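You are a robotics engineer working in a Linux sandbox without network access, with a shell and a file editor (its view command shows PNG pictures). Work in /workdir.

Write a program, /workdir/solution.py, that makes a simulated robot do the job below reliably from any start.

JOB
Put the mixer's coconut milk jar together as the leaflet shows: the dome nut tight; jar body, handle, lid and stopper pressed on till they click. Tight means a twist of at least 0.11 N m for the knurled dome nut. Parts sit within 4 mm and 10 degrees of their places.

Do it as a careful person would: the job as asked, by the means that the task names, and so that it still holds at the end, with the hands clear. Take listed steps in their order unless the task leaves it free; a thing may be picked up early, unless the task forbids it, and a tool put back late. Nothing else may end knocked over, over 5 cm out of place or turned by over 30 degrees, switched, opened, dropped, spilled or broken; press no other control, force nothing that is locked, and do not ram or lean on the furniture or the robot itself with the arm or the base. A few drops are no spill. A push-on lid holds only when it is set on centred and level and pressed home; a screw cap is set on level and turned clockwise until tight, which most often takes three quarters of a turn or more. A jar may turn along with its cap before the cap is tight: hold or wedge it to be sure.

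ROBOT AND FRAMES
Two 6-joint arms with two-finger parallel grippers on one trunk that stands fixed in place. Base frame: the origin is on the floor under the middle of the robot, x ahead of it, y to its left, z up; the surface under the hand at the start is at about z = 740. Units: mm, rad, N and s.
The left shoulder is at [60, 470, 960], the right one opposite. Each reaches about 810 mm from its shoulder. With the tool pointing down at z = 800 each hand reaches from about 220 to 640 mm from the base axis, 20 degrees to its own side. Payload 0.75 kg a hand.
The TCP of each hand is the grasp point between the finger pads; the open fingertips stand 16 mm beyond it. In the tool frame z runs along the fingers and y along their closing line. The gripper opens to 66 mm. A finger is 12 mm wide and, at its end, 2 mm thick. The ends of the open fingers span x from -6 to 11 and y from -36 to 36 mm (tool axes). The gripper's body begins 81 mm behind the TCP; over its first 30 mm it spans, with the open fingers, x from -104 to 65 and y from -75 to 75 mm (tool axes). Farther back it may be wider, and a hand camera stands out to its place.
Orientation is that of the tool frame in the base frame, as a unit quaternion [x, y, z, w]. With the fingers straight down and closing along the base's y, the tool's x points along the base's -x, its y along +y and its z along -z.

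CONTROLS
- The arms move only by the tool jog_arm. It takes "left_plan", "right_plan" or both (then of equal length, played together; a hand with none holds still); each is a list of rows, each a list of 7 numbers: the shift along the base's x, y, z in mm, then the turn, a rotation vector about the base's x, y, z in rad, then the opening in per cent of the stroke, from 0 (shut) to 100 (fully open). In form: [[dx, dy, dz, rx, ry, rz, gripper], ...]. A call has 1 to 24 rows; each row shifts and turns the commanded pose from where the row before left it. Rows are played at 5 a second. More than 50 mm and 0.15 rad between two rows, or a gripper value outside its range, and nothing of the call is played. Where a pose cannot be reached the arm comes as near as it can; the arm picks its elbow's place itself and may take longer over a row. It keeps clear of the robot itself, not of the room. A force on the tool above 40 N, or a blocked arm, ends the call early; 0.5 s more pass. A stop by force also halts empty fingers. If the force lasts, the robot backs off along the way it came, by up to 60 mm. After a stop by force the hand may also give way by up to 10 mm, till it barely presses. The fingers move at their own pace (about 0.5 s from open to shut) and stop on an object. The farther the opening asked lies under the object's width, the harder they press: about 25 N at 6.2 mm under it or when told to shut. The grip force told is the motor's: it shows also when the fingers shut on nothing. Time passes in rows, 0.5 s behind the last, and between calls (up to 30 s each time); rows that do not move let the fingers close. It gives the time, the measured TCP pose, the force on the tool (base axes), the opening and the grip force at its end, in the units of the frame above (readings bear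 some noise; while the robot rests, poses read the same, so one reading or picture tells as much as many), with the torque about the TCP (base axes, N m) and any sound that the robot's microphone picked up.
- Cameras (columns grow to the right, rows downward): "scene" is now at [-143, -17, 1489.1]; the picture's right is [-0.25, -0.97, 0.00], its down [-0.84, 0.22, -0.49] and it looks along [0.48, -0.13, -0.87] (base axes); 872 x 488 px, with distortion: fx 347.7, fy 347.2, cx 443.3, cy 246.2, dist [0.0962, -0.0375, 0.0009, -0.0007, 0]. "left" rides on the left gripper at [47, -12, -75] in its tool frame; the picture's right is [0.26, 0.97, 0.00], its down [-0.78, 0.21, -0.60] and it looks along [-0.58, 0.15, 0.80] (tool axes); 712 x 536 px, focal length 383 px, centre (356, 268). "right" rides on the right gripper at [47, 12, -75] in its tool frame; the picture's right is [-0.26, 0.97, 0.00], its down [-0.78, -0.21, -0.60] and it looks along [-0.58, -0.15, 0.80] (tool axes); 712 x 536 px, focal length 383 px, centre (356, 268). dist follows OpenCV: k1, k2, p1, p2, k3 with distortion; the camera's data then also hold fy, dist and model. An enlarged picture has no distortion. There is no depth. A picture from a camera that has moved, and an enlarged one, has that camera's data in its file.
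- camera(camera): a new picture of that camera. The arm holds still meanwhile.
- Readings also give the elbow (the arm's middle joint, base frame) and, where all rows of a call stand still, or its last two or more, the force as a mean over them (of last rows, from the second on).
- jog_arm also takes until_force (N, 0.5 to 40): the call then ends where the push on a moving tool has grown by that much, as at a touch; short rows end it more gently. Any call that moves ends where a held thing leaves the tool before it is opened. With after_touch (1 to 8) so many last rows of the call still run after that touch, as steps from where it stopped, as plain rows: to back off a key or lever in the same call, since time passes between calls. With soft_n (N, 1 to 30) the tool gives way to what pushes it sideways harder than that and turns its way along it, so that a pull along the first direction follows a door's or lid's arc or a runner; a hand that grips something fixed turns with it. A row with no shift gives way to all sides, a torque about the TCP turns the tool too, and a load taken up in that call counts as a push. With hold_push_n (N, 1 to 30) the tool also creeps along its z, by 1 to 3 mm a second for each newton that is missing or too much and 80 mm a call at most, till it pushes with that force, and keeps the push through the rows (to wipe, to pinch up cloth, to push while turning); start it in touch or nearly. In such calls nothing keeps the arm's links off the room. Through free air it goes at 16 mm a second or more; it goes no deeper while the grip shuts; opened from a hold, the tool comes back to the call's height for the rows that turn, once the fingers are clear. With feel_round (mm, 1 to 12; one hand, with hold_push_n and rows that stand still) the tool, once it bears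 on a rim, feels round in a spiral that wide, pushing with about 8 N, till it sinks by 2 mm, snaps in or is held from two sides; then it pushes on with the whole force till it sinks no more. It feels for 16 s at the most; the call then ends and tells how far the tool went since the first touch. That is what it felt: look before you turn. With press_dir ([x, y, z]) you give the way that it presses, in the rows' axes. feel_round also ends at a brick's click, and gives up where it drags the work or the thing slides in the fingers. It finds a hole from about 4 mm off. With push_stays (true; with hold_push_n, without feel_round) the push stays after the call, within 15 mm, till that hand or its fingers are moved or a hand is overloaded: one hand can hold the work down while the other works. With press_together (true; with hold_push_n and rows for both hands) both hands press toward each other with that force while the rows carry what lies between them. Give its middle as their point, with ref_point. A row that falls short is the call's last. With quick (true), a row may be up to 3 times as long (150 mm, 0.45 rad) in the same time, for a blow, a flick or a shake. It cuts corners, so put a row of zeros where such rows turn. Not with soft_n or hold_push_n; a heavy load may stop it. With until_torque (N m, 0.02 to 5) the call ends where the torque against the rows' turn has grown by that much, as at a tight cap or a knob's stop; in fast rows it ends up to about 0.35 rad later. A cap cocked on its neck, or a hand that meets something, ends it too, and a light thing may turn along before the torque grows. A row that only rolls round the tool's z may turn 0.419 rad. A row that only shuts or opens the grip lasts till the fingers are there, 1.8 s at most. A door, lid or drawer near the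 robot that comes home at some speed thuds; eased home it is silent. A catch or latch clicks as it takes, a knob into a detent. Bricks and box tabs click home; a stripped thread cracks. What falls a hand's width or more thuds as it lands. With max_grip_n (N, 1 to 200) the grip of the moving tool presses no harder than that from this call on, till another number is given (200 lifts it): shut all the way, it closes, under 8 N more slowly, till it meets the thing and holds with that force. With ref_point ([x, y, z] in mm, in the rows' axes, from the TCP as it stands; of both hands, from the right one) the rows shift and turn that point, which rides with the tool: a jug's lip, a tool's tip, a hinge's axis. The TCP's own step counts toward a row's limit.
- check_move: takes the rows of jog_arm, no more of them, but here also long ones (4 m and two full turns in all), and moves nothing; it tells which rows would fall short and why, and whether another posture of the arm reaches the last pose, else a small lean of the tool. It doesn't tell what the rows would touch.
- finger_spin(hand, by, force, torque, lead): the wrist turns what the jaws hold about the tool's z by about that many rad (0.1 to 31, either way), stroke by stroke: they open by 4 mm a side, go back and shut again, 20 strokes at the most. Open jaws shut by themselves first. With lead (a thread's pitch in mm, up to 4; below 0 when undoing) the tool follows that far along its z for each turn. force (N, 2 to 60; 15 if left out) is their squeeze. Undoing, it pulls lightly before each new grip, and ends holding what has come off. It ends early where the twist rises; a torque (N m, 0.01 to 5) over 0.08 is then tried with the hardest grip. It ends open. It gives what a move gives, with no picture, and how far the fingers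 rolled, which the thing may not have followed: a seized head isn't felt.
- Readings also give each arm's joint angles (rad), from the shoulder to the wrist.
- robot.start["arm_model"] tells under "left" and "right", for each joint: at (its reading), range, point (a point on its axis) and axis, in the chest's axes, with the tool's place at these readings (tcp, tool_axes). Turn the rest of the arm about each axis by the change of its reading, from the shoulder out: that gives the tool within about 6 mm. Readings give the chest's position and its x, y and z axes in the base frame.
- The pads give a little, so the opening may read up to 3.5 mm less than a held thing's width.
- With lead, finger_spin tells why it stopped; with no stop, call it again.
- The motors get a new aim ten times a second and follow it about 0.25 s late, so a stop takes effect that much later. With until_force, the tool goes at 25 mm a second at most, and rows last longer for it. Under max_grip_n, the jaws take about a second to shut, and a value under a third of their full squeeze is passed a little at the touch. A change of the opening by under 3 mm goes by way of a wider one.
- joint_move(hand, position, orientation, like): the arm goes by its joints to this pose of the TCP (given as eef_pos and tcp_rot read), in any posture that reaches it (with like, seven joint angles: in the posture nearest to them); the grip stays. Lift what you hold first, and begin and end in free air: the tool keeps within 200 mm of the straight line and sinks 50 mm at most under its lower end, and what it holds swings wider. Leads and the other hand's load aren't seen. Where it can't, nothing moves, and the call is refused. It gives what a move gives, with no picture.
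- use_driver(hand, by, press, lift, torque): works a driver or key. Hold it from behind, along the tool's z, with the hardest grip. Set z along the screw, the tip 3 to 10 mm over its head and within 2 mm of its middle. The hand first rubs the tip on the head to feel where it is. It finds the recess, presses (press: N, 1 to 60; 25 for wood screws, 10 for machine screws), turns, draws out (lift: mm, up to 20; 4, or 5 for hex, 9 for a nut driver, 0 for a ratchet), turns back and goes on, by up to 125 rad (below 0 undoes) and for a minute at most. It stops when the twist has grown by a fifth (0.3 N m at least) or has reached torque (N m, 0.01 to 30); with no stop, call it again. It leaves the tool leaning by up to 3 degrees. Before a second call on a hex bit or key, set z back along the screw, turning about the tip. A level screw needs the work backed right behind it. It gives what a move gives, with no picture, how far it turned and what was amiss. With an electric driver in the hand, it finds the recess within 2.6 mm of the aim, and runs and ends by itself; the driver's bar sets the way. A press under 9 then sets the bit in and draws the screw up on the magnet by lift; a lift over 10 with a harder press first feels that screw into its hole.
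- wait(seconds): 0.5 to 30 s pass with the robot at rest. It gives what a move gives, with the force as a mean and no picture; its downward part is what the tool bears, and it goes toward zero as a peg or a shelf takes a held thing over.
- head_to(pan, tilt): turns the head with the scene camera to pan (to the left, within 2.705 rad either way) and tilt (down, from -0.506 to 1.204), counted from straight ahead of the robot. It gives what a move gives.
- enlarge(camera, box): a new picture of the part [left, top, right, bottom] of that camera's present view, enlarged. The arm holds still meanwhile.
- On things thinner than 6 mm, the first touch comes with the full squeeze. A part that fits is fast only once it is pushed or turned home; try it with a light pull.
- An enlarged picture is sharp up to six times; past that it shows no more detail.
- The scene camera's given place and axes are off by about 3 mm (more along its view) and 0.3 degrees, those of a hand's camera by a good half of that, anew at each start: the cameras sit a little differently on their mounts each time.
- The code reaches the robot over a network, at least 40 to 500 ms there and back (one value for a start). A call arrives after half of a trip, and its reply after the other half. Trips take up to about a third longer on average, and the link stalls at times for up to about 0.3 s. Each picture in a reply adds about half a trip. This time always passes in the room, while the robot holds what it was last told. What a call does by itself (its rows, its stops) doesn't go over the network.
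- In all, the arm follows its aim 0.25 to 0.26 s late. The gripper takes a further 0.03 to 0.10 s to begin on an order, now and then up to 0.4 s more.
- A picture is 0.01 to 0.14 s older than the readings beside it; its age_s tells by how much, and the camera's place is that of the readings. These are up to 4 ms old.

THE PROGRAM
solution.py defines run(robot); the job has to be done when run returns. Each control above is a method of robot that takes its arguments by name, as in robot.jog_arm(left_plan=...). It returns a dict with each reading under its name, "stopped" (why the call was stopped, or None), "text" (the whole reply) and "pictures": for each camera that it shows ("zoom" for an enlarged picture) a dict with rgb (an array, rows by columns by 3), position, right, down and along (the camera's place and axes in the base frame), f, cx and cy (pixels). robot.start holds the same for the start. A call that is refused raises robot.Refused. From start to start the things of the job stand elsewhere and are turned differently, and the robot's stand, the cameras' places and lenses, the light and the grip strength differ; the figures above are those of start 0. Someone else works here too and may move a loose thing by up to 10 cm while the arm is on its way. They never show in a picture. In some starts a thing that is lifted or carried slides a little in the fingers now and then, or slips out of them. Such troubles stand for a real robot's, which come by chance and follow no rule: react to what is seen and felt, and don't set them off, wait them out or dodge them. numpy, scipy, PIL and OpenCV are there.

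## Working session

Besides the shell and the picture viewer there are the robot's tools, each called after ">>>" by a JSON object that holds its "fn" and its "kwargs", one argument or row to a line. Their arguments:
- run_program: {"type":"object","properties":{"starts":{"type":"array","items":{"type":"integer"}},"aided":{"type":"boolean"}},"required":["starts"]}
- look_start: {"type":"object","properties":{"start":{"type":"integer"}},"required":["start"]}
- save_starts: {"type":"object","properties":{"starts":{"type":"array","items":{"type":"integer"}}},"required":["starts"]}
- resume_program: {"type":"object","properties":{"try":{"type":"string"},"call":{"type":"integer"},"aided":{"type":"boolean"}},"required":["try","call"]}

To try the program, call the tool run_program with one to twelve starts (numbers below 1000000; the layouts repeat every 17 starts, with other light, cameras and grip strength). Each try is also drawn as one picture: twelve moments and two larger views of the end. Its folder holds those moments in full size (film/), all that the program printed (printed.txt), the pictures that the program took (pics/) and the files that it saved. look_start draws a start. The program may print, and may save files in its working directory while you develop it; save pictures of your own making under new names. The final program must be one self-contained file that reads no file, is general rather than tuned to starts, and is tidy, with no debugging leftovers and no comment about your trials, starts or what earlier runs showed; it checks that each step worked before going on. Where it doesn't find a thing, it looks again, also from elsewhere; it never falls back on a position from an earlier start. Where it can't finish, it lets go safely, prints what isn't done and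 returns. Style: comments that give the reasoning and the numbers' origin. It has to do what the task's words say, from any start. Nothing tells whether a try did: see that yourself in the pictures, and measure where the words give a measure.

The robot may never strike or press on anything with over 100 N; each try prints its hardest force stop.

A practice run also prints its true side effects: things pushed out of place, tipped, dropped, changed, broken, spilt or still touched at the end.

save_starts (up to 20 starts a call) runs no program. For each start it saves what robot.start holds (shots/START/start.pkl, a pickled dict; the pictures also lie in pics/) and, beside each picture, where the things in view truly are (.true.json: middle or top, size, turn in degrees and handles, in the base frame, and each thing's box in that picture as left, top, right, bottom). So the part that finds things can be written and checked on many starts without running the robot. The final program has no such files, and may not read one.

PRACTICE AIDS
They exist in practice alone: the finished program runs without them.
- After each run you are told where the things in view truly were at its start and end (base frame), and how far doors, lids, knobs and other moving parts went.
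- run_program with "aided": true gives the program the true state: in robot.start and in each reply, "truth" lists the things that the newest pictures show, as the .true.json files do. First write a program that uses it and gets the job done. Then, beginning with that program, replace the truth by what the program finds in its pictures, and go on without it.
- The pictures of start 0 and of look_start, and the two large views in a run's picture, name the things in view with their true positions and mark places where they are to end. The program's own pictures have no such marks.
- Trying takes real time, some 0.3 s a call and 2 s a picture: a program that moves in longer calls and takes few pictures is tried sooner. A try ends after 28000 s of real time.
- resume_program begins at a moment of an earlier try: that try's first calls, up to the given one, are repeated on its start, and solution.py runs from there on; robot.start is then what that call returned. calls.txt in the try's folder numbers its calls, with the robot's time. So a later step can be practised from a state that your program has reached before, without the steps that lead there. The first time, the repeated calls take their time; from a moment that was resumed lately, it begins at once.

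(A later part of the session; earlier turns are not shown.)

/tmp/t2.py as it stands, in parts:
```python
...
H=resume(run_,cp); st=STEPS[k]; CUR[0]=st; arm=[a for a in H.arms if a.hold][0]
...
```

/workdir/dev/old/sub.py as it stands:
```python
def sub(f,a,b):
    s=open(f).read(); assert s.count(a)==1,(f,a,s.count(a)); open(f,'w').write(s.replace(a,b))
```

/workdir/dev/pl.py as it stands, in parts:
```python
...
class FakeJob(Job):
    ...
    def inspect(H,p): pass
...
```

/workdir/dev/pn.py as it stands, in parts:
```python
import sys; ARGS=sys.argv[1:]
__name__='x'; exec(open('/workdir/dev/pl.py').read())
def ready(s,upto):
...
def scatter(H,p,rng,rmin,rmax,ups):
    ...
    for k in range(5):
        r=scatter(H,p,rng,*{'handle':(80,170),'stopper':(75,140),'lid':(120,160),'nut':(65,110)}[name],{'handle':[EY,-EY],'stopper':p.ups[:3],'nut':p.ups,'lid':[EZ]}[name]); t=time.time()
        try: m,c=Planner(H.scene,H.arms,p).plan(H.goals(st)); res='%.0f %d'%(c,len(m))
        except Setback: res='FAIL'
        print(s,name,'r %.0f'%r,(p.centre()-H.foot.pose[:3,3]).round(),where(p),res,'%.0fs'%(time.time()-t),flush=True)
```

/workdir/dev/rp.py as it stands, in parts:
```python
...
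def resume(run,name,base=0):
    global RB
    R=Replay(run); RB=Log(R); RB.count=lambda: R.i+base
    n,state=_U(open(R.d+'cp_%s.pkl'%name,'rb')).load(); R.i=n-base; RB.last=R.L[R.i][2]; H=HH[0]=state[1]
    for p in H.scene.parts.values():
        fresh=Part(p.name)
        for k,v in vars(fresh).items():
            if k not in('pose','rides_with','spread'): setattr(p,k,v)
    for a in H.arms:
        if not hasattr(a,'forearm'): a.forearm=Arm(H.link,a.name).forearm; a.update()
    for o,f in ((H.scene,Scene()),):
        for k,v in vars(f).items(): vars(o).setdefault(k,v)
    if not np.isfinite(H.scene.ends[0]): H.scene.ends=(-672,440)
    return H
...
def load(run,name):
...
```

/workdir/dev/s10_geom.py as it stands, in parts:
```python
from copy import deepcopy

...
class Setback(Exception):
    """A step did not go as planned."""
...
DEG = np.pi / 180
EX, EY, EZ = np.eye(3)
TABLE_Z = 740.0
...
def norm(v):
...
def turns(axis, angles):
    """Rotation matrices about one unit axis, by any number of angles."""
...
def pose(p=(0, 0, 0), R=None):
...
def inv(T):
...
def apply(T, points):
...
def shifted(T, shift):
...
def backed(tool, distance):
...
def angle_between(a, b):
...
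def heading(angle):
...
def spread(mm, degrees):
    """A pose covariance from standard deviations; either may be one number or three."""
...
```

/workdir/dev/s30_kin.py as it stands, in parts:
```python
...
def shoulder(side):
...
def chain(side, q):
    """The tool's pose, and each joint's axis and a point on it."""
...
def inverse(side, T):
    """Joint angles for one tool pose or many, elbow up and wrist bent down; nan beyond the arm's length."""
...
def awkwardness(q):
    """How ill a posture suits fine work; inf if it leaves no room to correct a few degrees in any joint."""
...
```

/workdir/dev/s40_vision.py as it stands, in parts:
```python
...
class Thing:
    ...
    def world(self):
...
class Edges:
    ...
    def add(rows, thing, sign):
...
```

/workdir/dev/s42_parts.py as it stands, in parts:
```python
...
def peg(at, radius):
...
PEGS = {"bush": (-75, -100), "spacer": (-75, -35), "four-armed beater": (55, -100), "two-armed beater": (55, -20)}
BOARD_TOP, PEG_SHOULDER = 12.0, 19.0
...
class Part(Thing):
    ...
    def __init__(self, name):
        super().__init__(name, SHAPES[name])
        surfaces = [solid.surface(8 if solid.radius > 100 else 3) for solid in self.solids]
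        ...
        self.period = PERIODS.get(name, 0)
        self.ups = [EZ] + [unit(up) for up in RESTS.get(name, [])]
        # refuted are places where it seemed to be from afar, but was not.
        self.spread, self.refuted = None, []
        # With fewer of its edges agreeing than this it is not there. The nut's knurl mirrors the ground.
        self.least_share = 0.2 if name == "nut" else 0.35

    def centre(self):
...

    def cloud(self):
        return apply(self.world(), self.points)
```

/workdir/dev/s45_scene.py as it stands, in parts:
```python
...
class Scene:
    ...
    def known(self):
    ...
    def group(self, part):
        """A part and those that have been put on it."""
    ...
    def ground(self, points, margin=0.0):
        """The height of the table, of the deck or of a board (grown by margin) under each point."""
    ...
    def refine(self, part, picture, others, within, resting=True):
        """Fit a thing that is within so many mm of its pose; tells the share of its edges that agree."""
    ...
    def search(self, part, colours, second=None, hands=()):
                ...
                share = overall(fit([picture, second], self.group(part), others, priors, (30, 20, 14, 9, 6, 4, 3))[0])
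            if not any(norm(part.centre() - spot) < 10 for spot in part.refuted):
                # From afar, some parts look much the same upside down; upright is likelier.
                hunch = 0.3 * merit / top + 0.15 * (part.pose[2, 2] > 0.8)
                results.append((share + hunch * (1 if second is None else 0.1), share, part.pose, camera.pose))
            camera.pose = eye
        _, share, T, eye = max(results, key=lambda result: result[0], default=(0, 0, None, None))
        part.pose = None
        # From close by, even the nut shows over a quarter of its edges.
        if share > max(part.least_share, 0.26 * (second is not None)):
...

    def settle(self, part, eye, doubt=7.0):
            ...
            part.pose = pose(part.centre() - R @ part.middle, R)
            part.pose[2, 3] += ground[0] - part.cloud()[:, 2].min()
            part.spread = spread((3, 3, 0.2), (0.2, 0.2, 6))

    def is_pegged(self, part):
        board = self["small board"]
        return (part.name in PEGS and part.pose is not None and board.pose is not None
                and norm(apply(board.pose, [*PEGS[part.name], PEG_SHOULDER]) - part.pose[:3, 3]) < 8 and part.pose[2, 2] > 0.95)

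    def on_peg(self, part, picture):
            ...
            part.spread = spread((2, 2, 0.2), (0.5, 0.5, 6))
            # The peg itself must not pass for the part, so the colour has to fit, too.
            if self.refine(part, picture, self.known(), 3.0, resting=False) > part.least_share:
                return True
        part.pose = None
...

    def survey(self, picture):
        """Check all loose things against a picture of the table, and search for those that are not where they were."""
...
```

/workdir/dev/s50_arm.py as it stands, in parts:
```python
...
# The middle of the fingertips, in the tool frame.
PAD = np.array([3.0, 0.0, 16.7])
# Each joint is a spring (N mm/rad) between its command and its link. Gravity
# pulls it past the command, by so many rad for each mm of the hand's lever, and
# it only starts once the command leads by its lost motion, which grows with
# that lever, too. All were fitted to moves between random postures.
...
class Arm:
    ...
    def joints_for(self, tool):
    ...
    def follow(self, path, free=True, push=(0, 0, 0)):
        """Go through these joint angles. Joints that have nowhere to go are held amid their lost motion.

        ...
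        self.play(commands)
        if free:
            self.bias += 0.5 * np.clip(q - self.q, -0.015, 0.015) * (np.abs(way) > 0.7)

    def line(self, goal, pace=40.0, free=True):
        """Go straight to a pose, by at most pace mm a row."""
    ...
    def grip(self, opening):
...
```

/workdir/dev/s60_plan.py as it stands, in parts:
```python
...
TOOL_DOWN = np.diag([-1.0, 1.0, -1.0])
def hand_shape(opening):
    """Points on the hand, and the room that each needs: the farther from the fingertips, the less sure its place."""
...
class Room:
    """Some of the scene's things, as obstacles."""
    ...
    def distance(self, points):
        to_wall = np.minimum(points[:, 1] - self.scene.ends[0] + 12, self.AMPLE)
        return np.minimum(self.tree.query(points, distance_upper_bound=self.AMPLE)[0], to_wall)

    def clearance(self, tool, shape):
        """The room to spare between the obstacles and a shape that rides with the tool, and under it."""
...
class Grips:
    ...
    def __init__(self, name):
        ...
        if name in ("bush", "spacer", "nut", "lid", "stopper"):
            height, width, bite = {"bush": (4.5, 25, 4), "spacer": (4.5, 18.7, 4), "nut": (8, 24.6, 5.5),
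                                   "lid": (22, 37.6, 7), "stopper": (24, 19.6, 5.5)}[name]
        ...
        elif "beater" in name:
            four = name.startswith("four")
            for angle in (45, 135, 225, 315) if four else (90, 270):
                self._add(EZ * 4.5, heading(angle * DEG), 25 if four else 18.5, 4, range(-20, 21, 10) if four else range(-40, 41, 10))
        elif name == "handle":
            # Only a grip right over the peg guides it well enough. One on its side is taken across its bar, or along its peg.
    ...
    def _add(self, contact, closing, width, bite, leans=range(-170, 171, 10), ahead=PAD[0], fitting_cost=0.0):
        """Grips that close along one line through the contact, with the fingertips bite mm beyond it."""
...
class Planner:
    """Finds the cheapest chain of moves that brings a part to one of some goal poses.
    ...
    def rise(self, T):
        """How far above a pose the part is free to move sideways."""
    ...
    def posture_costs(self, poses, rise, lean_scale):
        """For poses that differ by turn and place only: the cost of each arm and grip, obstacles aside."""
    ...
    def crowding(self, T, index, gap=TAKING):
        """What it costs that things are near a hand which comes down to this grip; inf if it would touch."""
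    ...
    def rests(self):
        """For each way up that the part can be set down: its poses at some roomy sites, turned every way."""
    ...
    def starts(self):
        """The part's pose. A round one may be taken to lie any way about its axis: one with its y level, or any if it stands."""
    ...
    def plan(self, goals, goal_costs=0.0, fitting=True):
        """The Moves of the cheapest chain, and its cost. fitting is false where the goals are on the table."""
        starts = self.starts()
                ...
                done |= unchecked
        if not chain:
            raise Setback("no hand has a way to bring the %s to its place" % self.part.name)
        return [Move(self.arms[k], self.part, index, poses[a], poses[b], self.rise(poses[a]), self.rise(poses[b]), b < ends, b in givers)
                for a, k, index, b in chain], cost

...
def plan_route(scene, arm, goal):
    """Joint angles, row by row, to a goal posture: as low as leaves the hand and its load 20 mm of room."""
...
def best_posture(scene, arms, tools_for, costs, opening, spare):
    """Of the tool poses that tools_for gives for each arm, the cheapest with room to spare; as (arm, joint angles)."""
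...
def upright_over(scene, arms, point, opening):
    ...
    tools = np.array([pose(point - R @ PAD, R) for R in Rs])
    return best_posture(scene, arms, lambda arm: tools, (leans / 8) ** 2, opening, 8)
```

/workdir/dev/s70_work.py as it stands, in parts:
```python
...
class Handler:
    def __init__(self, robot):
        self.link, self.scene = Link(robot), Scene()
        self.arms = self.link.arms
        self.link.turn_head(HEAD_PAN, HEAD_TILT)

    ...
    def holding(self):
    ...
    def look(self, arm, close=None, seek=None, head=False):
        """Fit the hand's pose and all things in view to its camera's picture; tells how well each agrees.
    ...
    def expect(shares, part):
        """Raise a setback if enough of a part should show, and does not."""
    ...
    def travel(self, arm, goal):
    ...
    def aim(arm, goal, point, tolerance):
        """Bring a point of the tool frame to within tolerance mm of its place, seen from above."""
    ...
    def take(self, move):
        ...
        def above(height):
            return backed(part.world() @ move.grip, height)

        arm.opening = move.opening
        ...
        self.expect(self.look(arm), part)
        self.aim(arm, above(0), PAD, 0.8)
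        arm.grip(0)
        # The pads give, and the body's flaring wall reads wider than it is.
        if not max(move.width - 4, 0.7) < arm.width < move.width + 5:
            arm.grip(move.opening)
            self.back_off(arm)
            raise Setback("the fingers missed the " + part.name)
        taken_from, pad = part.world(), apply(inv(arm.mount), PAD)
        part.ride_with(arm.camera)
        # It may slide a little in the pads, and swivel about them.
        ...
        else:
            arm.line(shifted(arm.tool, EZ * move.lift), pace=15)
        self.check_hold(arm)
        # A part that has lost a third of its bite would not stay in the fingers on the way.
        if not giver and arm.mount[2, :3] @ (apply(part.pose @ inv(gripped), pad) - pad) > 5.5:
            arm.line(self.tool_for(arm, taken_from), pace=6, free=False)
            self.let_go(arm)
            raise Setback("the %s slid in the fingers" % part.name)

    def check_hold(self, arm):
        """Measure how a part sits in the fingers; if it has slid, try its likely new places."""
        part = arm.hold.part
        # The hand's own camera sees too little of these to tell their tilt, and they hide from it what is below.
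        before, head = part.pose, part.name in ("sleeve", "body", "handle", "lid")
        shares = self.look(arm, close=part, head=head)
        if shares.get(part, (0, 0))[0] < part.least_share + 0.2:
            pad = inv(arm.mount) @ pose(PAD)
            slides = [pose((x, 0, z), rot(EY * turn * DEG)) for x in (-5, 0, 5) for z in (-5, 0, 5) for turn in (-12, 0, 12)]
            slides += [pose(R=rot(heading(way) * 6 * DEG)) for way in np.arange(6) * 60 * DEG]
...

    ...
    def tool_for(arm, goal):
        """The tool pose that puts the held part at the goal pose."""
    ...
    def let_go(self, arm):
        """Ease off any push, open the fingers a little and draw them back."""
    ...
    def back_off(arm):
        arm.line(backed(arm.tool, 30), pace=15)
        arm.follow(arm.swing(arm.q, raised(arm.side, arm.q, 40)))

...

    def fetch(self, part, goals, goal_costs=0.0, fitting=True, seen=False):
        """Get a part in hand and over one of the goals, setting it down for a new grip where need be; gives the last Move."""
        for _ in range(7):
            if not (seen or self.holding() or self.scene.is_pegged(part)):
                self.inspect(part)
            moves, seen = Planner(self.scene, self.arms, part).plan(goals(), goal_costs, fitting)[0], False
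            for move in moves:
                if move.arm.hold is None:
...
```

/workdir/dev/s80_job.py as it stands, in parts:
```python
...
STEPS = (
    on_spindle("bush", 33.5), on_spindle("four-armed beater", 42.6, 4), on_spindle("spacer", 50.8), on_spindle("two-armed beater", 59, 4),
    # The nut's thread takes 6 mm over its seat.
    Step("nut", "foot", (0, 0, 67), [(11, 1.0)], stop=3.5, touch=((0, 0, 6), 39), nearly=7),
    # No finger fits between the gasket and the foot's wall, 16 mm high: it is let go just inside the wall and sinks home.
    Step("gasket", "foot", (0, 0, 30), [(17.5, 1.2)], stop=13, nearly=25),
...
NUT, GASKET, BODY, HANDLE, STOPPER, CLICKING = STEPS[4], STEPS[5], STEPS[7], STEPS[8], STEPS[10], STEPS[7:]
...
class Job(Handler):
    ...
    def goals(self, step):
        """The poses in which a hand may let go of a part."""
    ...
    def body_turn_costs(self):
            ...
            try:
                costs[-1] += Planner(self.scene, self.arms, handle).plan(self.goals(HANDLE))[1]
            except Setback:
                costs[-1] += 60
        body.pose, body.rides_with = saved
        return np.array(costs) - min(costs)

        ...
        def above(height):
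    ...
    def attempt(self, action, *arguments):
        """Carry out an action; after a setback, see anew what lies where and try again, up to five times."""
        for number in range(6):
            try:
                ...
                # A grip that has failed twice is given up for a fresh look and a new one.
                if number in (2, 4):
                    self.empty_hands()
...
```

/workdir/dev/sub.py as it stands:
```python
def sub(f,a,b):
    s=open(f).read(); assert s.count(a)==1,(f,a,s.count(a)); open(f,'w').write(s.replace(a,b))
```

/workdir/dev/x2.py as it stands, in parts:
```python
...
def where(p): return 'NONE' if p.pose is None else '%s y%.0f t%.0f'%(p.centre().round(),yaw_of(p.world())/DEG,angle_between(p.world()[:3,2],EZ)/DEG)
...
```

```bash
cd /workdir/dev; cat > /tmp/e.py <<'E'
from sub import sub
# --- scene
sub('s45_scene.py','''                hunch = 0.3 * merit / top + 0.15 * (part.pose[2, 2] > 0.8)
                results.append((share + hunch * (1 if second is None else 0.1), share, part.pose, camera.pose))
''','''                hunch = 0.3 * merit / top + 0.15 * (part.pose[2, 2] > 0.8)
                # On level ground a thing is not likely to lie more than 6 degrees off any of its rests.
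                slant = np.abs(np.arccos(np.clip(part.pose[2, 2], -1, 1)) - np.arccos(np.array(part.ups)[:, 2])).min() / DEG
                doubt = np.clip(0.01 * (slant - 6), 0, 0.06) * (np.ptp(self.ground(part.cloud(), 3)) == 0)
                results.append((share - doubt + hunch * (1 if second is None else 0.1), share, part.pose, camera.pose))
''')
sub('s45_scene.py','''            if not any(norm(part.centre() - spot) < 10 for spot in part.refuted):
''','''            if not part.is_refuted():
''')
sub('s42_parts.py','''    def cloud(self):
        return apply(self.world(), self.points)
''','''    def cloud(self):
        return apply(self.world(), self.points)

    def is_refuted(self):
        return any(norm(self.centre() - spot) < 10 for spot in self.refuted)
''')
sub('s45_scene.py','''            part.pose[2, 3] += ground[0] - part.cloud()[:, 2].min()
            part.spread = spread((3, 3, 0.2), (0.2, 0.2, 6))

    def is_pegged(self, part):
        board = self["small board"]
        return (part.name in PEGS and part.pose is not None and board.pose is not None
                and norm(apply(board.pose, [*PEGS[part.name], PEG_SHOULDER]) - part.pose[:3, 3]) < 8 and part.pose[2, 2] > 0.95)
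''','''            part.pose[2, 3] += (TABLE_Z + PEG_SHOULDER if self.is_pegged(part) else ground[0]) - part.cloud()[:, 2].min()
            part.spread = spread((3, 3, 0.2), (0.2, 0.2, 6))
        else:
            # Near a board's edge only this is sure: it does not lie under the ground.
            part.pose = shifted(part.pose, EZ * np.clip(np.max(self.ground(cloud, -6) - cloud[:, 2]), 0, 4))

    def is_pegged(self, part):
        board = self["small board"]
        return (part.name in PEGS and part.pose is not None and board.pose is not None and part.pose[2, 2] > 0.95
                and np.all(np.abs(apply(inv(board.pose), part.pose[:3, 3]) - [*PEGS[part.name], PEG_SHOULDER]) < (7, 7, 10)))
''')
sub('s45_scene.py','''            # The peg itself must not pass for the part, so the colour has to fit, too.
            if self.refine(part, picture, self.known(), 3.0, resting=False) > part.least_share:
''','''            if not part.is_refuted() and self.refine(part, picture, self.known(), 3.0, resting=False) > part.least_share:
''')
# --- arm
sub('s50_arm.py','''PAD = np.array([3.0, 0.0, 16.7])
''','''PAD = np.array([3.0, 0.0, 16.7])
# In free air the joints' friction reads as up to 4 N upward and 6 N downward; beyond these the hand bears on, or lifts, something.
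BEARING, LIFTING = 6.0, -8.0
''')
sub('s50_arm.py','''        if free:
            self.bias''','''        if free and self.force[2] < BEARING:
            self.bias''')
# --- plan
sub('s60_plan.py','''            height, width, bite = {"bush": (4.5, 25, 4), "spacer": (4.5, 18.7, 4), "nut": (8, 24.6, 5.5),''',
'''            # The fingertips end 1.5 mm over a pegged part's underside, clear of the peg's shoulder.
            height, width, bite = {"bush": (4.5, 25, 3), "spacer": (4.5, 18.7, 3), "nut": (8, 24.6, 5.5),''')
sub('s60_plan.py','''            four = name.startswith("four")
            for angle in (45, 135, 225, 315) if four else (90, 270):
                self._add(EZ * 4.5, heading(angle * DEG), 25 if four else 18.5, 4, range(-20, 21, 10) if four else range(-40, 41, 10))
''','''            # The four-armed one is taken by its wires, the other by its hub.
            angles, width, bite, lean = ((45, 135, 225, 315), 25, 4, 20) if name.startswith("four") else ((90, 270), 18.5, 3, 40)
            for angle in angles:
                self._add(EZ * 4.5, heading(angle * DEG), width, bite, range(-lean, lean + 1, 10))
''')
sub('s60_plan.py','''    return best_posture(scene, arms, lambda arm: tools, (leans / 8) ** 2, opening, 8)
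''','''    return best_posture(scene, arms, lambda arm: tools, (leans / 8) ** 2, opening, 8)


def plan_shove(scene, arms, part):
    """How shut fingertips can push a crowded part 90 mm along the ground, to more room: the arm, its first pose and the part's way."""
    room, with_part, shape, cloud = Room(scene, scene.group(part)), Room(scene), hand_shape(0), part.cloud()[::3]
    from_above, floor, options = cKDTree(room.points[:, :2]), cloud[:, 2].min(), []
    Rs = (turns(EZ, np.arange(24) * 15 * DEG)[:, None] @ turns(EY, np.arange(-60, 61, 15) * DEG) @ TOOL_DOWN).reshape(-1, 3, 3)
    for way in turns(EZ, np.arange(24) * 15 * DEG)[:, :, 0]:
        # The part may graze what it lies against, if it then draws away from it.
        lengths = np.arange(0, 91, 10)
        swept = cloud + lengths[:, None, None] * way
        gaps, rooms = room.distance(swept).min(axis=1), from_above.query(swept[[0, -1], :, :2])[0].min(axis=1).clip(0, 70)
        if (np.any(gaps < np.minimum(gaps[0] - 1 + 0.1 * lengths, 5)) or rooms[1] < rooms[0] + 15
                or scene.ground(swept).max() > floor + 4 or swept[..., 0].min() < scene.edge + 30):
            continue
        tip = part.centre() + way * (np.min((cloud - part.centre()) @ way) - 18)
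        tools = np.array([pose([*tip[:2], floor + 5] - R @ PAD, R) for R in Rs])
        for arm in arms:
            costs = sum(awkwardness(inverse(arm.side, pose(way * length) @ tools)) for length in (0, 108)) + 6 * tools[:, 2, 2] - 0.1 * rooms[1]
            options += [(cost, arm, tool, way) for cost, tool in zip(costs, tools) if np.isfinite(cost)]
    for _, arm, tool, way in sorted(options, key=lambda option: option[0]):
        if (all(min(with_part.clearance(backed(tool, height), shape)) > 2 for height in (0, 25, 50))
                and all(min(room.clearance(shifted(tool, way * length), shape)) > 2 for length in range(18, 109, 18))):
            return arm, tool, way
    raise Setback("no hand can take the %s or push it to more room" % part.name)
''')
# --- work
sub('s70_work.py','''        self.aim(arm, above(0), PAD, 0.8)
        arm.grip(0)
''','''        self.aim(arm, above(0), PAD, 0.8)
        # Fingertips that bear on the ground can be neither steered nor shut.
        if arm.force[2] > BEARING:
            short = 1 + max(-apply(inv(above(0)), arm.tool[:3, 3])[2], 0)
            arm.line(above(short), free=False)
            self.aim(arm, above(short), PAD, 0.8)
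        arm.grip(0)
''')
sub('s70_work.py','''        taken_from, pad = part.world(), apply(inv(arm.mount), PAD)
''','''        taken_from, pad, pegged = part.world(), apply(inv(arm.mount), PAD), self.scene.is_pegged(part)
''')
sub('s70_work.py','''            arm.line(shifted(arm.tool, EZ * move.lift), pace=15)
        self.check_hold(arm)
        # A part that has lost a third of its bite would not stay in the fingers on the way.
        if not giver and arm.mount[2, :3] @ (apply(part.pose @ inv(gripped), pad) - pad) > 5.5:
            arm.line(self.tool_for(arm, taken_from), pace=6, free=False)
            self.let_go(arm)
            raise Setback("the %s slid in the fingers" % part.name)
''','''            arm.line(shifted(arm.tool, EZ * move.lift), pace=15)
        if pegged and arm.force[2] < LIFTING:
            part.clinging += 1.0
            self.put_back(arm, taken_from, "the board comes up with the %s")
        self.check_hold(arm)
        # A part that has lost a third of its bite would not stay in the fingers on the way.
        if not giver and arm.mount[2, :3] @ (apply(part.pose @ inv(gripped), pad) - pad) > 5.5:
            self.put_back(arm, taken_from, "the %s slid in the fingers")

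    def put_back(self, arm, taken_from, why):
        name = arm.hold.part.name
        arm.line(self.tool_for(arm, taken_from), pace=6, free=False)
        self.let_go(arm)
        raise Setback(why % name)
''')
sub('s70_work.py','''            return backed(part.world() @ move.grip, height)
''','''            return backed(part.world() @ move.grip, height + part.clinging)
''')
sub('s42_parts.py','''        # refuted are places where it seemed to be from afar, but was not.
        self.spread, self.refuted = None, []
''','''        # refuted are places where it seemed to be from afar, but was not.
        self.spread, self.refuted = None, []
        # For each time that its peg came up with it, it is gripped a millimetre higher.
        self.clinging = 0.0
''')
sub('s70_work.py','''        if shares.get(part, (0, 0))[0] < part.least_share + 0.2:
            pad = inv(arm.mount) @ pose(PAD)
''','''        share, fitted = shares.get(part, (0, 0))[0], part.pose
        if share < part.least_share + 0.2:
            pad = inv(arm.mount) @ pose(PAD)
''')
sub('s70_work.py','''                shares = self.look(arm, close=part, head=head)
        self.expect(shares, part)
''','''                # The whole view shows few of a small part's edges, so a new close-up has to bear that out.
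                again = self.look(arm, close=part, head=head)
                shares, part.pose = (again, part.pose) if again.get(part, (0, 0))[0] > share + 0.07 else (shares, fitted)
        self.expect(shares, part)
''')
sub('s70_work.py','''        arm.line(backed(arm.tool, 30), pace=15)
        arm.follow(''','''        # Where a joint's limit bars the way back along the fingers, straight up has to do.
        with suppress(Setback):
            arm.line(backed(arm.tool, 30), pace=15)
        arm.follow(''')
sub('s10_geom.py','from copy import deepcopy','from contextlib import suppress\nfrom copy import deepcopy')
sub('s70_work.py','''    def fetch(self, part, goals,''','''    def shove(self, part):
        """Push a part away from what leaves the fingers no room round it."""
        arm, tool, way = plan_shove(self.scene, self.arms, part)
        arm.opening, before = 0, part.centre()
        self.travel(arm, arm.joints_for(backed(tool, 50)))
        self.expect(self.look(arm, close=part, seek=part), part)
        tool = shifted(tool, (part.centre() - before) * [1, 1, 0])
        arm.line(backed(tool, 15))
        self.look(arm)
        arm.line(tool, pace=8)
        arm.line(shifted(tool, way * 108), pace=6, free=False)
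        self.back_off(arm)
        part.pose = shifted(part.pose, way * 90)
        self.survey()

    def fetch(self, part, goals,''')
sub('s70_work.py','''            if not (seen or self.holding() or self.scene.is_pegged(part)):
                self.inspect(part)
            moves, seen = Planner(self.scene, self.arms, part).plan(goals(), goal_costs, fitting)[0], False
''','''            # From afar an empty peg can pass for its part, so only the first try trusts the peg.
            if not (seen or self.holding() or self.scene.is_pegged(part) and part not in self.sought):
                self.inspect(part)
            self.sought.add(part)
            moves = Planner(self.scene, self.arms, part).plan(goals(), goal_costs, fitting)[0]
            if not moves and (seen or self.holding()):
                raise Setback("no hand has a way to bring the %s to its place" % part.name)
            if not moves:
                self.shove(part)
            seen = False
''')
sub('s70_work.py','''        self.arms = self.link.arms
''','''        self.arms, self.sought = self.link.arms, set()
''')
sub('s60_plan.py','''        if not chain:
            raise Setback("no hand has a way to bring the %s to its place" % self.part.name)
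''','')
sub('s60_plan.py','''"""The Moves of the cheapest chain, and its cost. fitting''','''"""The Moves of the cheapest chain and its cost; none and inf if there is no chain. fitting''')
sub('s80_job.py','''            try:
                costs[-1] += Planner(self.scene, self.arms, handle).plan(self.goals(HANDLE))[1]
            except Setback:
                costs[-1] += 60
''','''            if handle.pose is not None:
                costs[-1] += min(Planner(self.scene, self.arms, handle).plan(self.goals(HANDLE))[1], 60)
''')
sub('s80_job.py','''up to five times."""
        for number in range(6):''','''up to eight times."""
        for number in range(9):''')
sub('s80_job.py','''                if number in (2, 4):''','''                if number in (2, 4, 6):''')
sub('rp.py','''    if not np.isfinite(H.scene.ends[0])''','''    vars(H).setdefault('sought',set())
    if not np.isfinite(H.scene.ends[0])''')
E
PYTHONPATH=. python3 /tmp/e.py; sed -n 1,200p pl.py; grep -n "def world" -A8 s20_solids.py
```

```text
exec(open('/workdir/dev/rp.py').read())
class FakeJob(Job):
    def __init__(H,s):
        H.scene=Scene(); H.scene.edge,P=pickle.load(open('/workdir/dev/scn%d.pkl'%s,'rb'))
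        H.scene.ends=(-672,440)
        for n,T in P.items(): H.scene[n].pose=T
        H.arms=[Arm(None,n) for n in SIDE]
        for a in H.arms: a.q=inverse(a.side,pose([340,-490*a.side-30,1060],TOOL_DOWN)); a.width=66; a.update()
        H.foot,H.site,H.done,H.brought=H.scene['foot'],np.zeros(3),[],{}
    def inspect(H,p): pass
    def fetch(H,part,goals,goal_costs=0.0,fitting=True,seen=False):
        for k in range(7):
            m,c=Planner(H.scene,H.arms,part).plan(goals(),goal_costs,fitting)
            m=m[1] if m[0].in_air else m[0]; part.pose=m.goal
            if m.final: return m
        raise Setback('loop')
    def set_down(H,m): pass
def flip(p,up,sc):
    c=p.centre(); R=turn_between(up,EZ); p.pose=pose(c-R@p.middle,R); p.pose[2,3]+=sc.ground(c[None])[0]-p.cloud()[:,2].min()
if __name__=='__main__':
  for s in map(int,sys.argv[1:]):
    H=FakeJob(s); lg('#### start',s,'edge',H.scene.edge,'foot',where(H.foot))
    if s==24: flip(H.scene['nut'],-EZ,H.scene)
    if s==19: flip(H.scene['nut'],EX,H.scene)
    if s==30: flip(H.scene['sleeve'],EZ,H.scene)
    try: H.site_foot()
    except Setback as e: lg('FAIL foot',e)
    for st in STEPS:
        p=H.scene[st.name]
        try:
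            n=LOGF.tell(); costs=H.body_turn_costs() if st is BODY else 0.0
            if st is BODY: LOGF.seek(n); LOGF.truncate(); lg(' body costs',costs)
            H.fetch(p,lambda:H.goals(st),costs)
        except Setback as e: lg('FAIL',st.name,e,where(p))
        H.brought[st]=inv(H.foot.world())@H.seat(st); H.attach(st)
        if st.touch:
            try: a,q=upright_over(H.scene,H.arms,apply(p.world(),st.touch[0])+EZ*25,st.touch[1]); lg('   over',st.name,a.name,round(angle_between(forward(a.side,q)[:3,2],-EZ)/DEG),q)
            except Setback as e: lg('FAIL over',st.name)
  LOGF.flush(); open('/workdir/dev/pl%s.txt'%sys.argv[1],'w').write(open(LOGF.name).read())
```

```bash
cd /workdir/dev; grep -n "class Thing" -A32 s*.py | cut -d- -f3- | head -40
cat > /tmp/e.py <<'E'
from sub import sub
sub('pl.py',"            m=m[1] if","            if not m: raise Setback('no plan')\n            m=m[1] if")
sub('pn.py',"""        try: m,c=Planner(H.scene,H.arms,p).plan(H.goals(st)); res='%.0f %d'%(c,len(m))
        except Setback: res='FAIL'
""","""        res=''
        for n in range(3):
            m,c=Planner(H.scene,H.arms,p).plan(H.goals(st)); res+=' %.0f %d'%(c,len(m))
            if m: break
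            try:
                t1=time.time(); a,T,w=plan_shove(H.scene,H.arms,p); res+=' SHOVE %s lean %.0f way %s %.0fs'%(a.name,angle_between(T[:3,2],-EZ)/DEG,w.round(1),time.time()-t1); p.pose=shifted(p.pose,w*90)
                plan_route(H.scene,a,a.joints_for(backed(T,50)))
            except Setback as e: res+=' FAIL %s'%e; break
""")
sub('pn.py',"'stopper':(75,140)","'stopper':(70,90)")
sub('pn.py',"'nut':(65,110)","'nut':(62,80)")
sub('pn.py',"'handle':(80,170)","'handle':(75,115)")
E
PYTHONPATH=. python3 /tmp/e.py; export OMP_NUM_THREADS=1; (RP=/tmp/rp1 timeout 500 python3 pn.py stopper 17 19 22 26 > /tmp/o1 2>&1 & RP=/tmp/rp2 timeout 500 python3 pn.py handle 18 20 25 > /tmp/o2 2>&1; wait); cat /tmp/o1 /tmp/o2 | sed 's/  */ /g' | cut -c1-200
```

```text
s40_vision.py:23:class Thing:
    """Something with a pose: in the base frame, or in the frame of the camera it rides with."""

    def __init__(self, name, solids, at=None, rides_with=None):
        self.name, self.solids, self.pose, self.rides_with = name, solids, at, rides_with

    def world(self):
        if self.pose is None:
            raise Setback("the %s is out of sight" % self.name)
        return self.pose if self.rides_with is None else self.rides_with.world() @ self.pose

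    def carriers(self):
        """The thing itself, what it rides with, and so on."""
        return [self] + ([] if self.rides_with is None else self.rides_with.carriers())

    def ride_with(self, carrier):
        self.pose = self.world() if carrier is None else inv(carrier.world()) @ self.world()
        self.rides_with = carrier


class Picture:
    """A pinhole picture; camera is the Thing whose pose is the viewpoint."""

    def __init__(self, data, camera):
        self.camera, self.rgb = camera, data["rgb"]
        self.f, self.centre = data["f"], np.array([data["cx"], data["cy"]]) - 0.5
        self.size = np.array(self.rgb.shape[1::-1])
        self.features = colour_features(self.rgb)
        self.blurred = {}

    def project(self, in_camera):
        return self.f * in_camera[..., :2] / np.maximum(in_camera[..., 2:], 1) + self.centre

Traceback (most recent call last):
 File "/workdir/dev/pn.py", line 29, in <module>
 t1=time.time(); a,T,w=plan_shove(H.scene,H.arms,p); res+=' SHOVE %s lean %.0f way %s %.0fs'%(a.name,angle_between(T[:3,2],-EZ)/DEG,w.round(1),time.time()-t1); p.pose=shifted(p.pose,w*90)
 ~~~~~~~~~~^^^^^^^^^^^^^^^^^^
 File "<string>", line 1708, in plan_shove
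 File "<string>", line 1346, in distance
ValueError: operands could not be broadcast together with shapes (10,218) (10,3) 
18 handle r 92 [ 81. -43. 11.] [456. -67. 751.] y125 t90 27 3 1s
Traceback (most recent call last):
 File "/workdir/dev/pn.py", line 29, in <module>
 t1=time.time(); a,T,w=plan_shove(H.scene,H.arms,p); res+=' SHOVE %s lean %.0f way %s %.0fs'%(a.name,angle_between(T[:3,2],-EZ)/DEG,w.round(1),time.time()-t1); p.pose=shifted(p.pose,w*90)
 ~~~~~~~~~~^^^^^^^^^^^^^^^^^^
 File "<string>", line 1708, in plan_shove
 File "<string>", line 1346, in distance
ValueError: operands could not be broadcast together with shapes (10,505) (10,3) 
```

```bash
cd /workdir/dev; sed -i 's/to_wall = np.minimum(points\[:, 1\]/to_wall = np.minimum(points[..., 1]/' s60_plan.py;  export OMP_NUM_THREADS=1; (RP=/tmp/rp1 timeout 500 python3 pn.py stopper 17 19 22 26 > /tmp/o1 2>&1 & RP=/tmp/rp2 timeout 500 python3 pn.py handle 18 20 25 > /tmp/o2 2>&1; wait); cat /tmp/o1 /tmp/o2 | sed 's/  */ /g' | cut -c1-200
```

```text
17 stopper r 90 [81. 39. 16.] [480. -81. 756.] y-68 t121 inf 0 FAIL no hand can take the stopper or push it to more room 7s
17 stopper r 81 [-29. 75. 16.] [370. -45. 756.] y111 t121 23 2 6s
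17 stopper r 80 [55. 58. 16.] [454. -62. 756.] y64 t0 15 1 5s
17 stopper r 81 [-80. -6. 16.] [ 319. -126. 756.] y-172 t121 24 2 9s
17 stopper r 87 [-79. -36. 19.] [ 320. -156. 759.] y-122 t52 23 2 6s
19 stopper r 86 [77. 38. 19.] [406. 2. 759.] y-104 t52 10 1 5s
19 stopper r 83 [ 68. -47. 19.] [397. -83. 759.] y-12 t52 20 2 10s
19 stopper r 75 [65. 37. 16.] [394. 1. 756.] y-82 t121 inf 0 FAIL no hand can take the stopper or push it to more room 6s
19 stopper r 87 [ 32. -81. 16.] [ 361. -117. 756.] y-177 t0 11 1 6s
19 stopper r 82 [71. 40. 16.] [400. 4. 756.] y126 t0 12 1 5s
22 stopper r 85 [-43. -73. 16.] [ 284. -109. 756.] y-49 t0 12 1 6s
22 stopper r 78 [74. 23. 16.] [401. -13. 756.] y-56 t121 inf 0 FAIL no hand can take the stopper or push it to more room 6s
22 stopper r 80 [69. 40. 16.] [396. 4. 756.] y-158 t0 11 1 5s
22 stopper r 78 [135. -8. 16.] [462. -44. 756.] y45 t121 inf 0 SHOVE right lean 30 way [0.9 0.5 0. ] 4s inf 0 FAIL no hand can take the stopper or push it to more room 15s
22 stopper r 85 [-41. -74. 16.] [ 286. -110. 756.] y-117 t0 12 1 6s
26 stopper r 81 [ 52. -62. 19.] [379. -98. 759.] y30 t52 14 1 6s
26 stopper r 89 [82. 34. 16.] [409. -2. 756.] y-145 t0 11 1 5s
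26 stopper r 83 [ 78. -30. 16.] [405. -66. 756.] y139 t121 31 3 8s
26 stopper r 87 [79. 36. 16.] [406. 0. 756.] y-171 t121 inf 0 FAIL no hand can take the stopper or push it to more room 6s
26 stopper r 78 [-56. 54. 19.] [271. 18. 759.] y53 t52 inf 0 FAIL no hand can take the stopper or push it to more room 6s
18 handle r 92 [ 81. -43. 11.] [456. -67. 751.] y125 t90 27 3 1s
18 handle r 106 [-43. -97. 11.] [ 332. -121. 751.] y-110 t90 inf 0 FAIL no hand can take the handle or push it to more room 1s
18 handle r 96 [-96. -7. 11.] [279. -31. 751.] y8 t90 inf 0 FAIL no hand can take the handle or push it to more room 1s
18 handle r 101 [ 96. -31. 11.] [471. -55. 751.] y25 t90 27 3 1s
18 handle r 110 [-109. -18. 11.] [266. -42. 751.] y-17 t90 inf 0 FAIL no hand can take the handle or push it to more room 1s
20 handle r 107 [96. 48. 11.] [471. -84. 751.] y-104 t90 inf 0 FAIL no hand can take the handle or push it to more room 3s
20 handle r 108 [44. 99. 11.] [419. -33. 751.] y-27 t90 inf 0 FAIL no hand can take the handle or push it to more room 1s
20 handle r 75 [-20. 73. 11.] [355. -59. 751.] y72 t90 29 3 1s
20 handle r 95 [82. 47. 11.] [457. -85. 751.] y-158 t90 inf 0 FAIL no hand can take the handle or push it to more room 2s
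20 handle r 99 [97. 23. 11.] [ 472. -109. 751.] y-148 t90 inf 0 FAIL no hand can take the handle or push it to more room 3s
25 handle r 102 [ 95. -37. 11.] [422. -85. 751.] y-41 t90 28 3 1s
25 handle r 100 [-39. -92. 11.] [ 288. -140. 751.] y-173 t90 26 3 1s
25 handle r 107 [ 77. -75. 11.] [ 404. -123. 751.] y13 t90 19 2 1s
25 handle r 89 [ 48. -75. 11.] [ 375. -123. 751.] y-101 t90 26 3 1s
25 handle r 98 [ 78. -59. 11.] [ 405. -107. 751.] y32 t90 26 3 1s
```

```bash
cd /workdir/dev; cat > /tmp/t2.py <<'E'
import sys; ARGS=sys.argv[1:]; sys.argv=sys.argv[:1]
exec(open('/workdir/dev/pn.py').read().replace('ARGS=sys.argv[1:]','A2=ARGS; ARGS=[]'))
name=A2[0]; rng=np.random.default_rng(1); cases=[]
for s in map(int,A2[1:]):
    H,st=ready(s,name); p=H.scene[name]
    for k in range(6):
        r=scatter(H,p,rng,*{'handle':(75,125),'stopper':(70,95),'nut':(62,80)}[name],{'handle':[EY,-EY],'stopper':p.ups[1:3],'nut':p.ups}[name])
        if r is None: continue
        m,c=Planner(H.scene,H.arms,p).plan(H.goals(st))
        print(s,name,(p.centre()-H.foot.pose[:3,3]).round(),where(p),round(c),flush=True) if m else cases.append((s,name,{n:(q.pose,q.rides_with and q.rides_with.name) for n,q in H.scene.parts.items()}))
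pickle.dump(cases,open('/workdir/dev/crowd_%s.pkl'%name,'wb')); print(len(cases))
E
export OMP_NUM_THREADS=1; (RP=/tmp/rp1 timeout 560 python3 /tmp/t2.py stopper 17 19 22 26 28 31 > /tmp/o1 2>&1 & (RP=/tmp/rp2 timeout 280 python3 /tmp/t2.py handle 18 20 25 29 > /tmp/o2 2>&1;  RP=/tmp/rp2 timeout 280 python3 /tmp/t2.py nut 18 20 25 29 > /tmp/o3 2>&1); wait); wc -l /tmp/o1 /tmp/o2 /tmp/o3; tail -qn1 /tmp/o1 /tmp/o2 /tmp/o3
```

```text
  15 /tmp/o1
  18 /tmp/o2
  17 /tmp/o3
  50 total
22
7
8
```

```bash
cd /workdir/dev; cat > /tmp/t3.py <<'E'
import sys; A2=sys.argv[1:]; sys.argv=sys.argv[:1]
exec(open('/workdir/dev/pn.py').read())
def case(s,name,P):
    H=FakeJob(s)
    for n,(T,r) in P.items(): H.scene[n].pose=T; H.scene[n].rides_with=r and H.scene[r]
    return H,H.scene[name],[x for x in STEPS if x.name==name][0]
hs=hand_shape
for name in A2:
  for s,name,P in pickle.load(open('/workdir/dev/crowd_%s.pkl'%name,'rb')):
    H,p,st=case(s,name,P); out=[]
    for TAKING,ms in ((18,1),(8.5,1),(8.5,0.4)):
        hand_shape=lambda o:(hs(o)[0],hs(o)[1]*ms)
        Pl=Planner(H.scene,H.arms,p); n=0; best=np.inf
        for T in Pl.starts():
            c=Pl.posture_costs(T[None],Pl.rise(T),26*DEG)[0].min(0)
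            for i in np.flatnonzero(np.isfinite(c)):
                x=c[i]+Pl.crowding(T,i,TAKING); n+=np.isfinite(x); best=min(best,x)
        out.append('%d/%.0f'%(n,best))
        if n: out.append('(plan %.0f)'%Pl.plan(H.goals(st))[1])
    print(s,name,(p.centre()-H.foot.pose[:3,3]).round(),where(p),*out,flush=True)
E
export OMP_NUM_THREADS=1; (RP=/tmp/rp1 timeout 560 python3 /tmp/t3.py stopper > /tmp/o1 2>&1 & RP=/tmp/rp2 timeout 560 python3 /tmp/t3.py handle nut > /tmp/o2 2>&1; wait); cat /tmp/o1 /tmp/o2 | sed 's/  */ /g' | cut -c1-150
```

```text
Traceback (most recent call last):
 File "/tmp/t3.py", line 19, in <module>
 if n: out.append('(plan %.0f)'%Pl.plan(H.goals(st))[1])
 ~~~~~~~^^^^^^^^^^^^^
 File "<string>", line 2522, in <lambda>
 File "<string>", line 2550, in _
 File "<string>", line 1587, in plan
 File "<string>", line 1488, in crowding
KeyError: np.float64(37.6)
18 handle [-101. -7. 11.] [274. -31. 751.] y8 t90 0/inf 0/inf 0/inf
20 handle [68. 86. 11.] [443. -46. 751.] y103 t90 0/inf 0/inf 0/inf
20 handle [90. 51. 11.] [465. -81. 751.] y126 t90 0/inf 0/inf 0/inf
20 handle [87. 49. 11.] [462. -83. 751.] y-158 t90 0/inf 0/inf 0/inf
Traceback (most recent call last):
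 File "/tmp/t3.py", line 19, in <module>
 if n: out.append('(plan %.0f)'%Pl.plan(H.goals(st))[1])
 ~~~~~~~^^^^^^^^^^^^^
 File "<string>", line 2522, in <lambda>
 File "<string>", line 2550, in _
 File "<string>", line 1587, in plan
 File "<string>", line 1488, in crowding
KeyError: np.float64(33.5)
```

```bash
cd /workdir/dev; sed -i 's/        Pl=Planner(H.scene,H.arms,p); n=0/        Planner.crowding.__defaults__=(TAKING,); Pl=Planner(H.scene,H.arms,p); n=0/' /tmp/t3.py
export OMP_NUM_THREADS=1; (RP=/tmp/rp1 timeout 560 python3 /tmp/t3.py stopper > /tmp/o1 2>&1 & RP=/tmp/rp2 timeout 560 python3 /tmp/t3.py handle nut > /tmp/o2 2>&1; wait); cat /tmp/o1 /tmp/o2 | sed 's/  */ /g' | cut -c1-150
```

```text
17 stopper [85. 41. 16.] [484. -79. 756.] y-68 t121 0/inf 0/inf 1/6 (plan 25)
17 stopper [57. 60. 16.] [456. -60. 756.] y-116 t121 0/inf 0/inf 0/inf
17 stopper [ 82. -27. 16.] [ 481. -147. 756.] y-155 t121 0/inf 0/inf 0/inf
19 stopper [73. 42. 16.] [402. 6. 756.] y-54 t121 0/inf 0/inf 0/inf
22 stopper [-45. -77. 16.] [ 282. -113. 756.] y131 t121 0/inf 1/6 (plan 36) 3/5 (plan 35)
22 stopper [72. 41. 16.] [399. 5. 756.] y22 t121 0/inf 0/inf 0/inf
22 stopper [ 59. -54. 16.] [386. -90. 756.] y45 t121 0/inf 0/inf 0/inf
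22 stopper [-42. -78. 16.] [ 285. -114. 756.] y63 t121 0/inf 0/inf 0/inf
26 stopper [87. 36. 16.] [414. 0. 756.] y35 t121 0/inf 0/inf 0/inf
26 stopper [83. 20. 16.] [410. -16. 756.] y81 t121 0/inf 0/inf 3/6 (plan 24)
26 stopper [82. 38. 16.] [409. 2. 756.] y-171 t121 0/inf 0/inf 0/inf
26 stopper [ 64. -63. 16.] [391. -99. 756.] y-167 t121 0/inf 0/inf 0/inf
28 stopper [36. 80. 16.] [489. -76. 756.] y-173 t121 0/inf 0/inf 0/inf
28 stopper [-94. -6. 19.] [ 359. -162. 759.] y-129 t52 0/inf 0/inf 0/inf
28 stopper [76. 37. 16.] [ 529. -119. 756.] y-160 t121 0/inf 0/inf 0/inf
28 stopper [73. 31. 16.] [ 526. -125. 756.] y-145 t121 0/inf 0/inf 0/inf
28 stopper [ 67. -51. 16.] [ 520. -207. 756.] y-148 t121 0/inf 0/inf 0/inf
31 stopper [-81. -17. 16.] [ 330. -149. 756.] y-82 t121 0/inf 0/inf 1/7 (plan 27)
31 stopper [-72. 40. 19.] [339. -92. 759.] y70 t52 0/inf 0/inf 0/inf
31 stopper [ 75. -51. 16.] [ 486. -183. 756.] y-159 t121 0/inf 0/inf 0/inf
31 stopper [-76. 39. 19.] [335. -93. 759.] y176 t52 0/inf 0/inf 0/inf
31 stopper [-62. -48. 19.] [ 349. -180. 759.] y-89 t52 0/inf 2/6 (plan 31) 5/5 (plan 27)
18 handle [-101. -7. 11.] [274. -31. 751.] y8 t90 0/inf 0/inf 0/inf
20 handle [68. 86. 11.] [443. -46. 751.] y103 t90 0/inf 0/inf 0/inf
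20 handle [90. 51. 11.] [465. -81. 751.] y126 t90 0/inf 0/inf 0/inf
20 handle [87. 49. 11.] [462. -83. 751.] y-158 t90 0/inf 0/inf 0/inf
20 handle [103. 25. 11.] [ 478. -107. 751.] y-148 t90 0/inf 1/4 (plan 48) 6/3 (plan 35)
20 handle [46. 93. 11.] [421. -39. 751.] y75 t90 0/inf 0/inf 0/inf
29 handle [111. 40. 11.] [438. -20. 751.] y-69 t90 0/inf 0/inf 0/inf
18 nut [72. 35. 12.] [447. 11. 752.] y112 t90 0/inf 0/inf 5/4 (plan 37)
18 nut [49. 52. 10.] [424. 28. 750.] y64 t0 0/inf 0/inf 1/3 (plan 18)
18 nut [-70. -32. 10.] [305. -56. 750.] y58 t180 84/0 (plan inf) 84/0 (plan inf) 204/0 (plan 42)
18 nut [68. 34. 10.] [443. 10. 750.] y76 t180 84/2 (plan inf) 96/2 (plan 47) 168/2 (plan 34)
20 nut [46. 58. 10.] [421. -74. 750.] y-77 t180 84/1 (plan inf) 84/1 (plan inf) 120/1 (plan inf)
25 nut [-70. -26. 10.] [257. -74. 750.] y-172 t180 0/inf 0/inf 12/4 (plan inf)
25 nut [-71. 31. 10.] [256. -17. 750.] y-87 t180 0/inf 0/inf 12/4 (plan inf)
25 nut [-60. 42. 10.] [267. -6. 750.] y-117 t0 0/inf 0/inf 1/4 (plan 11)
```

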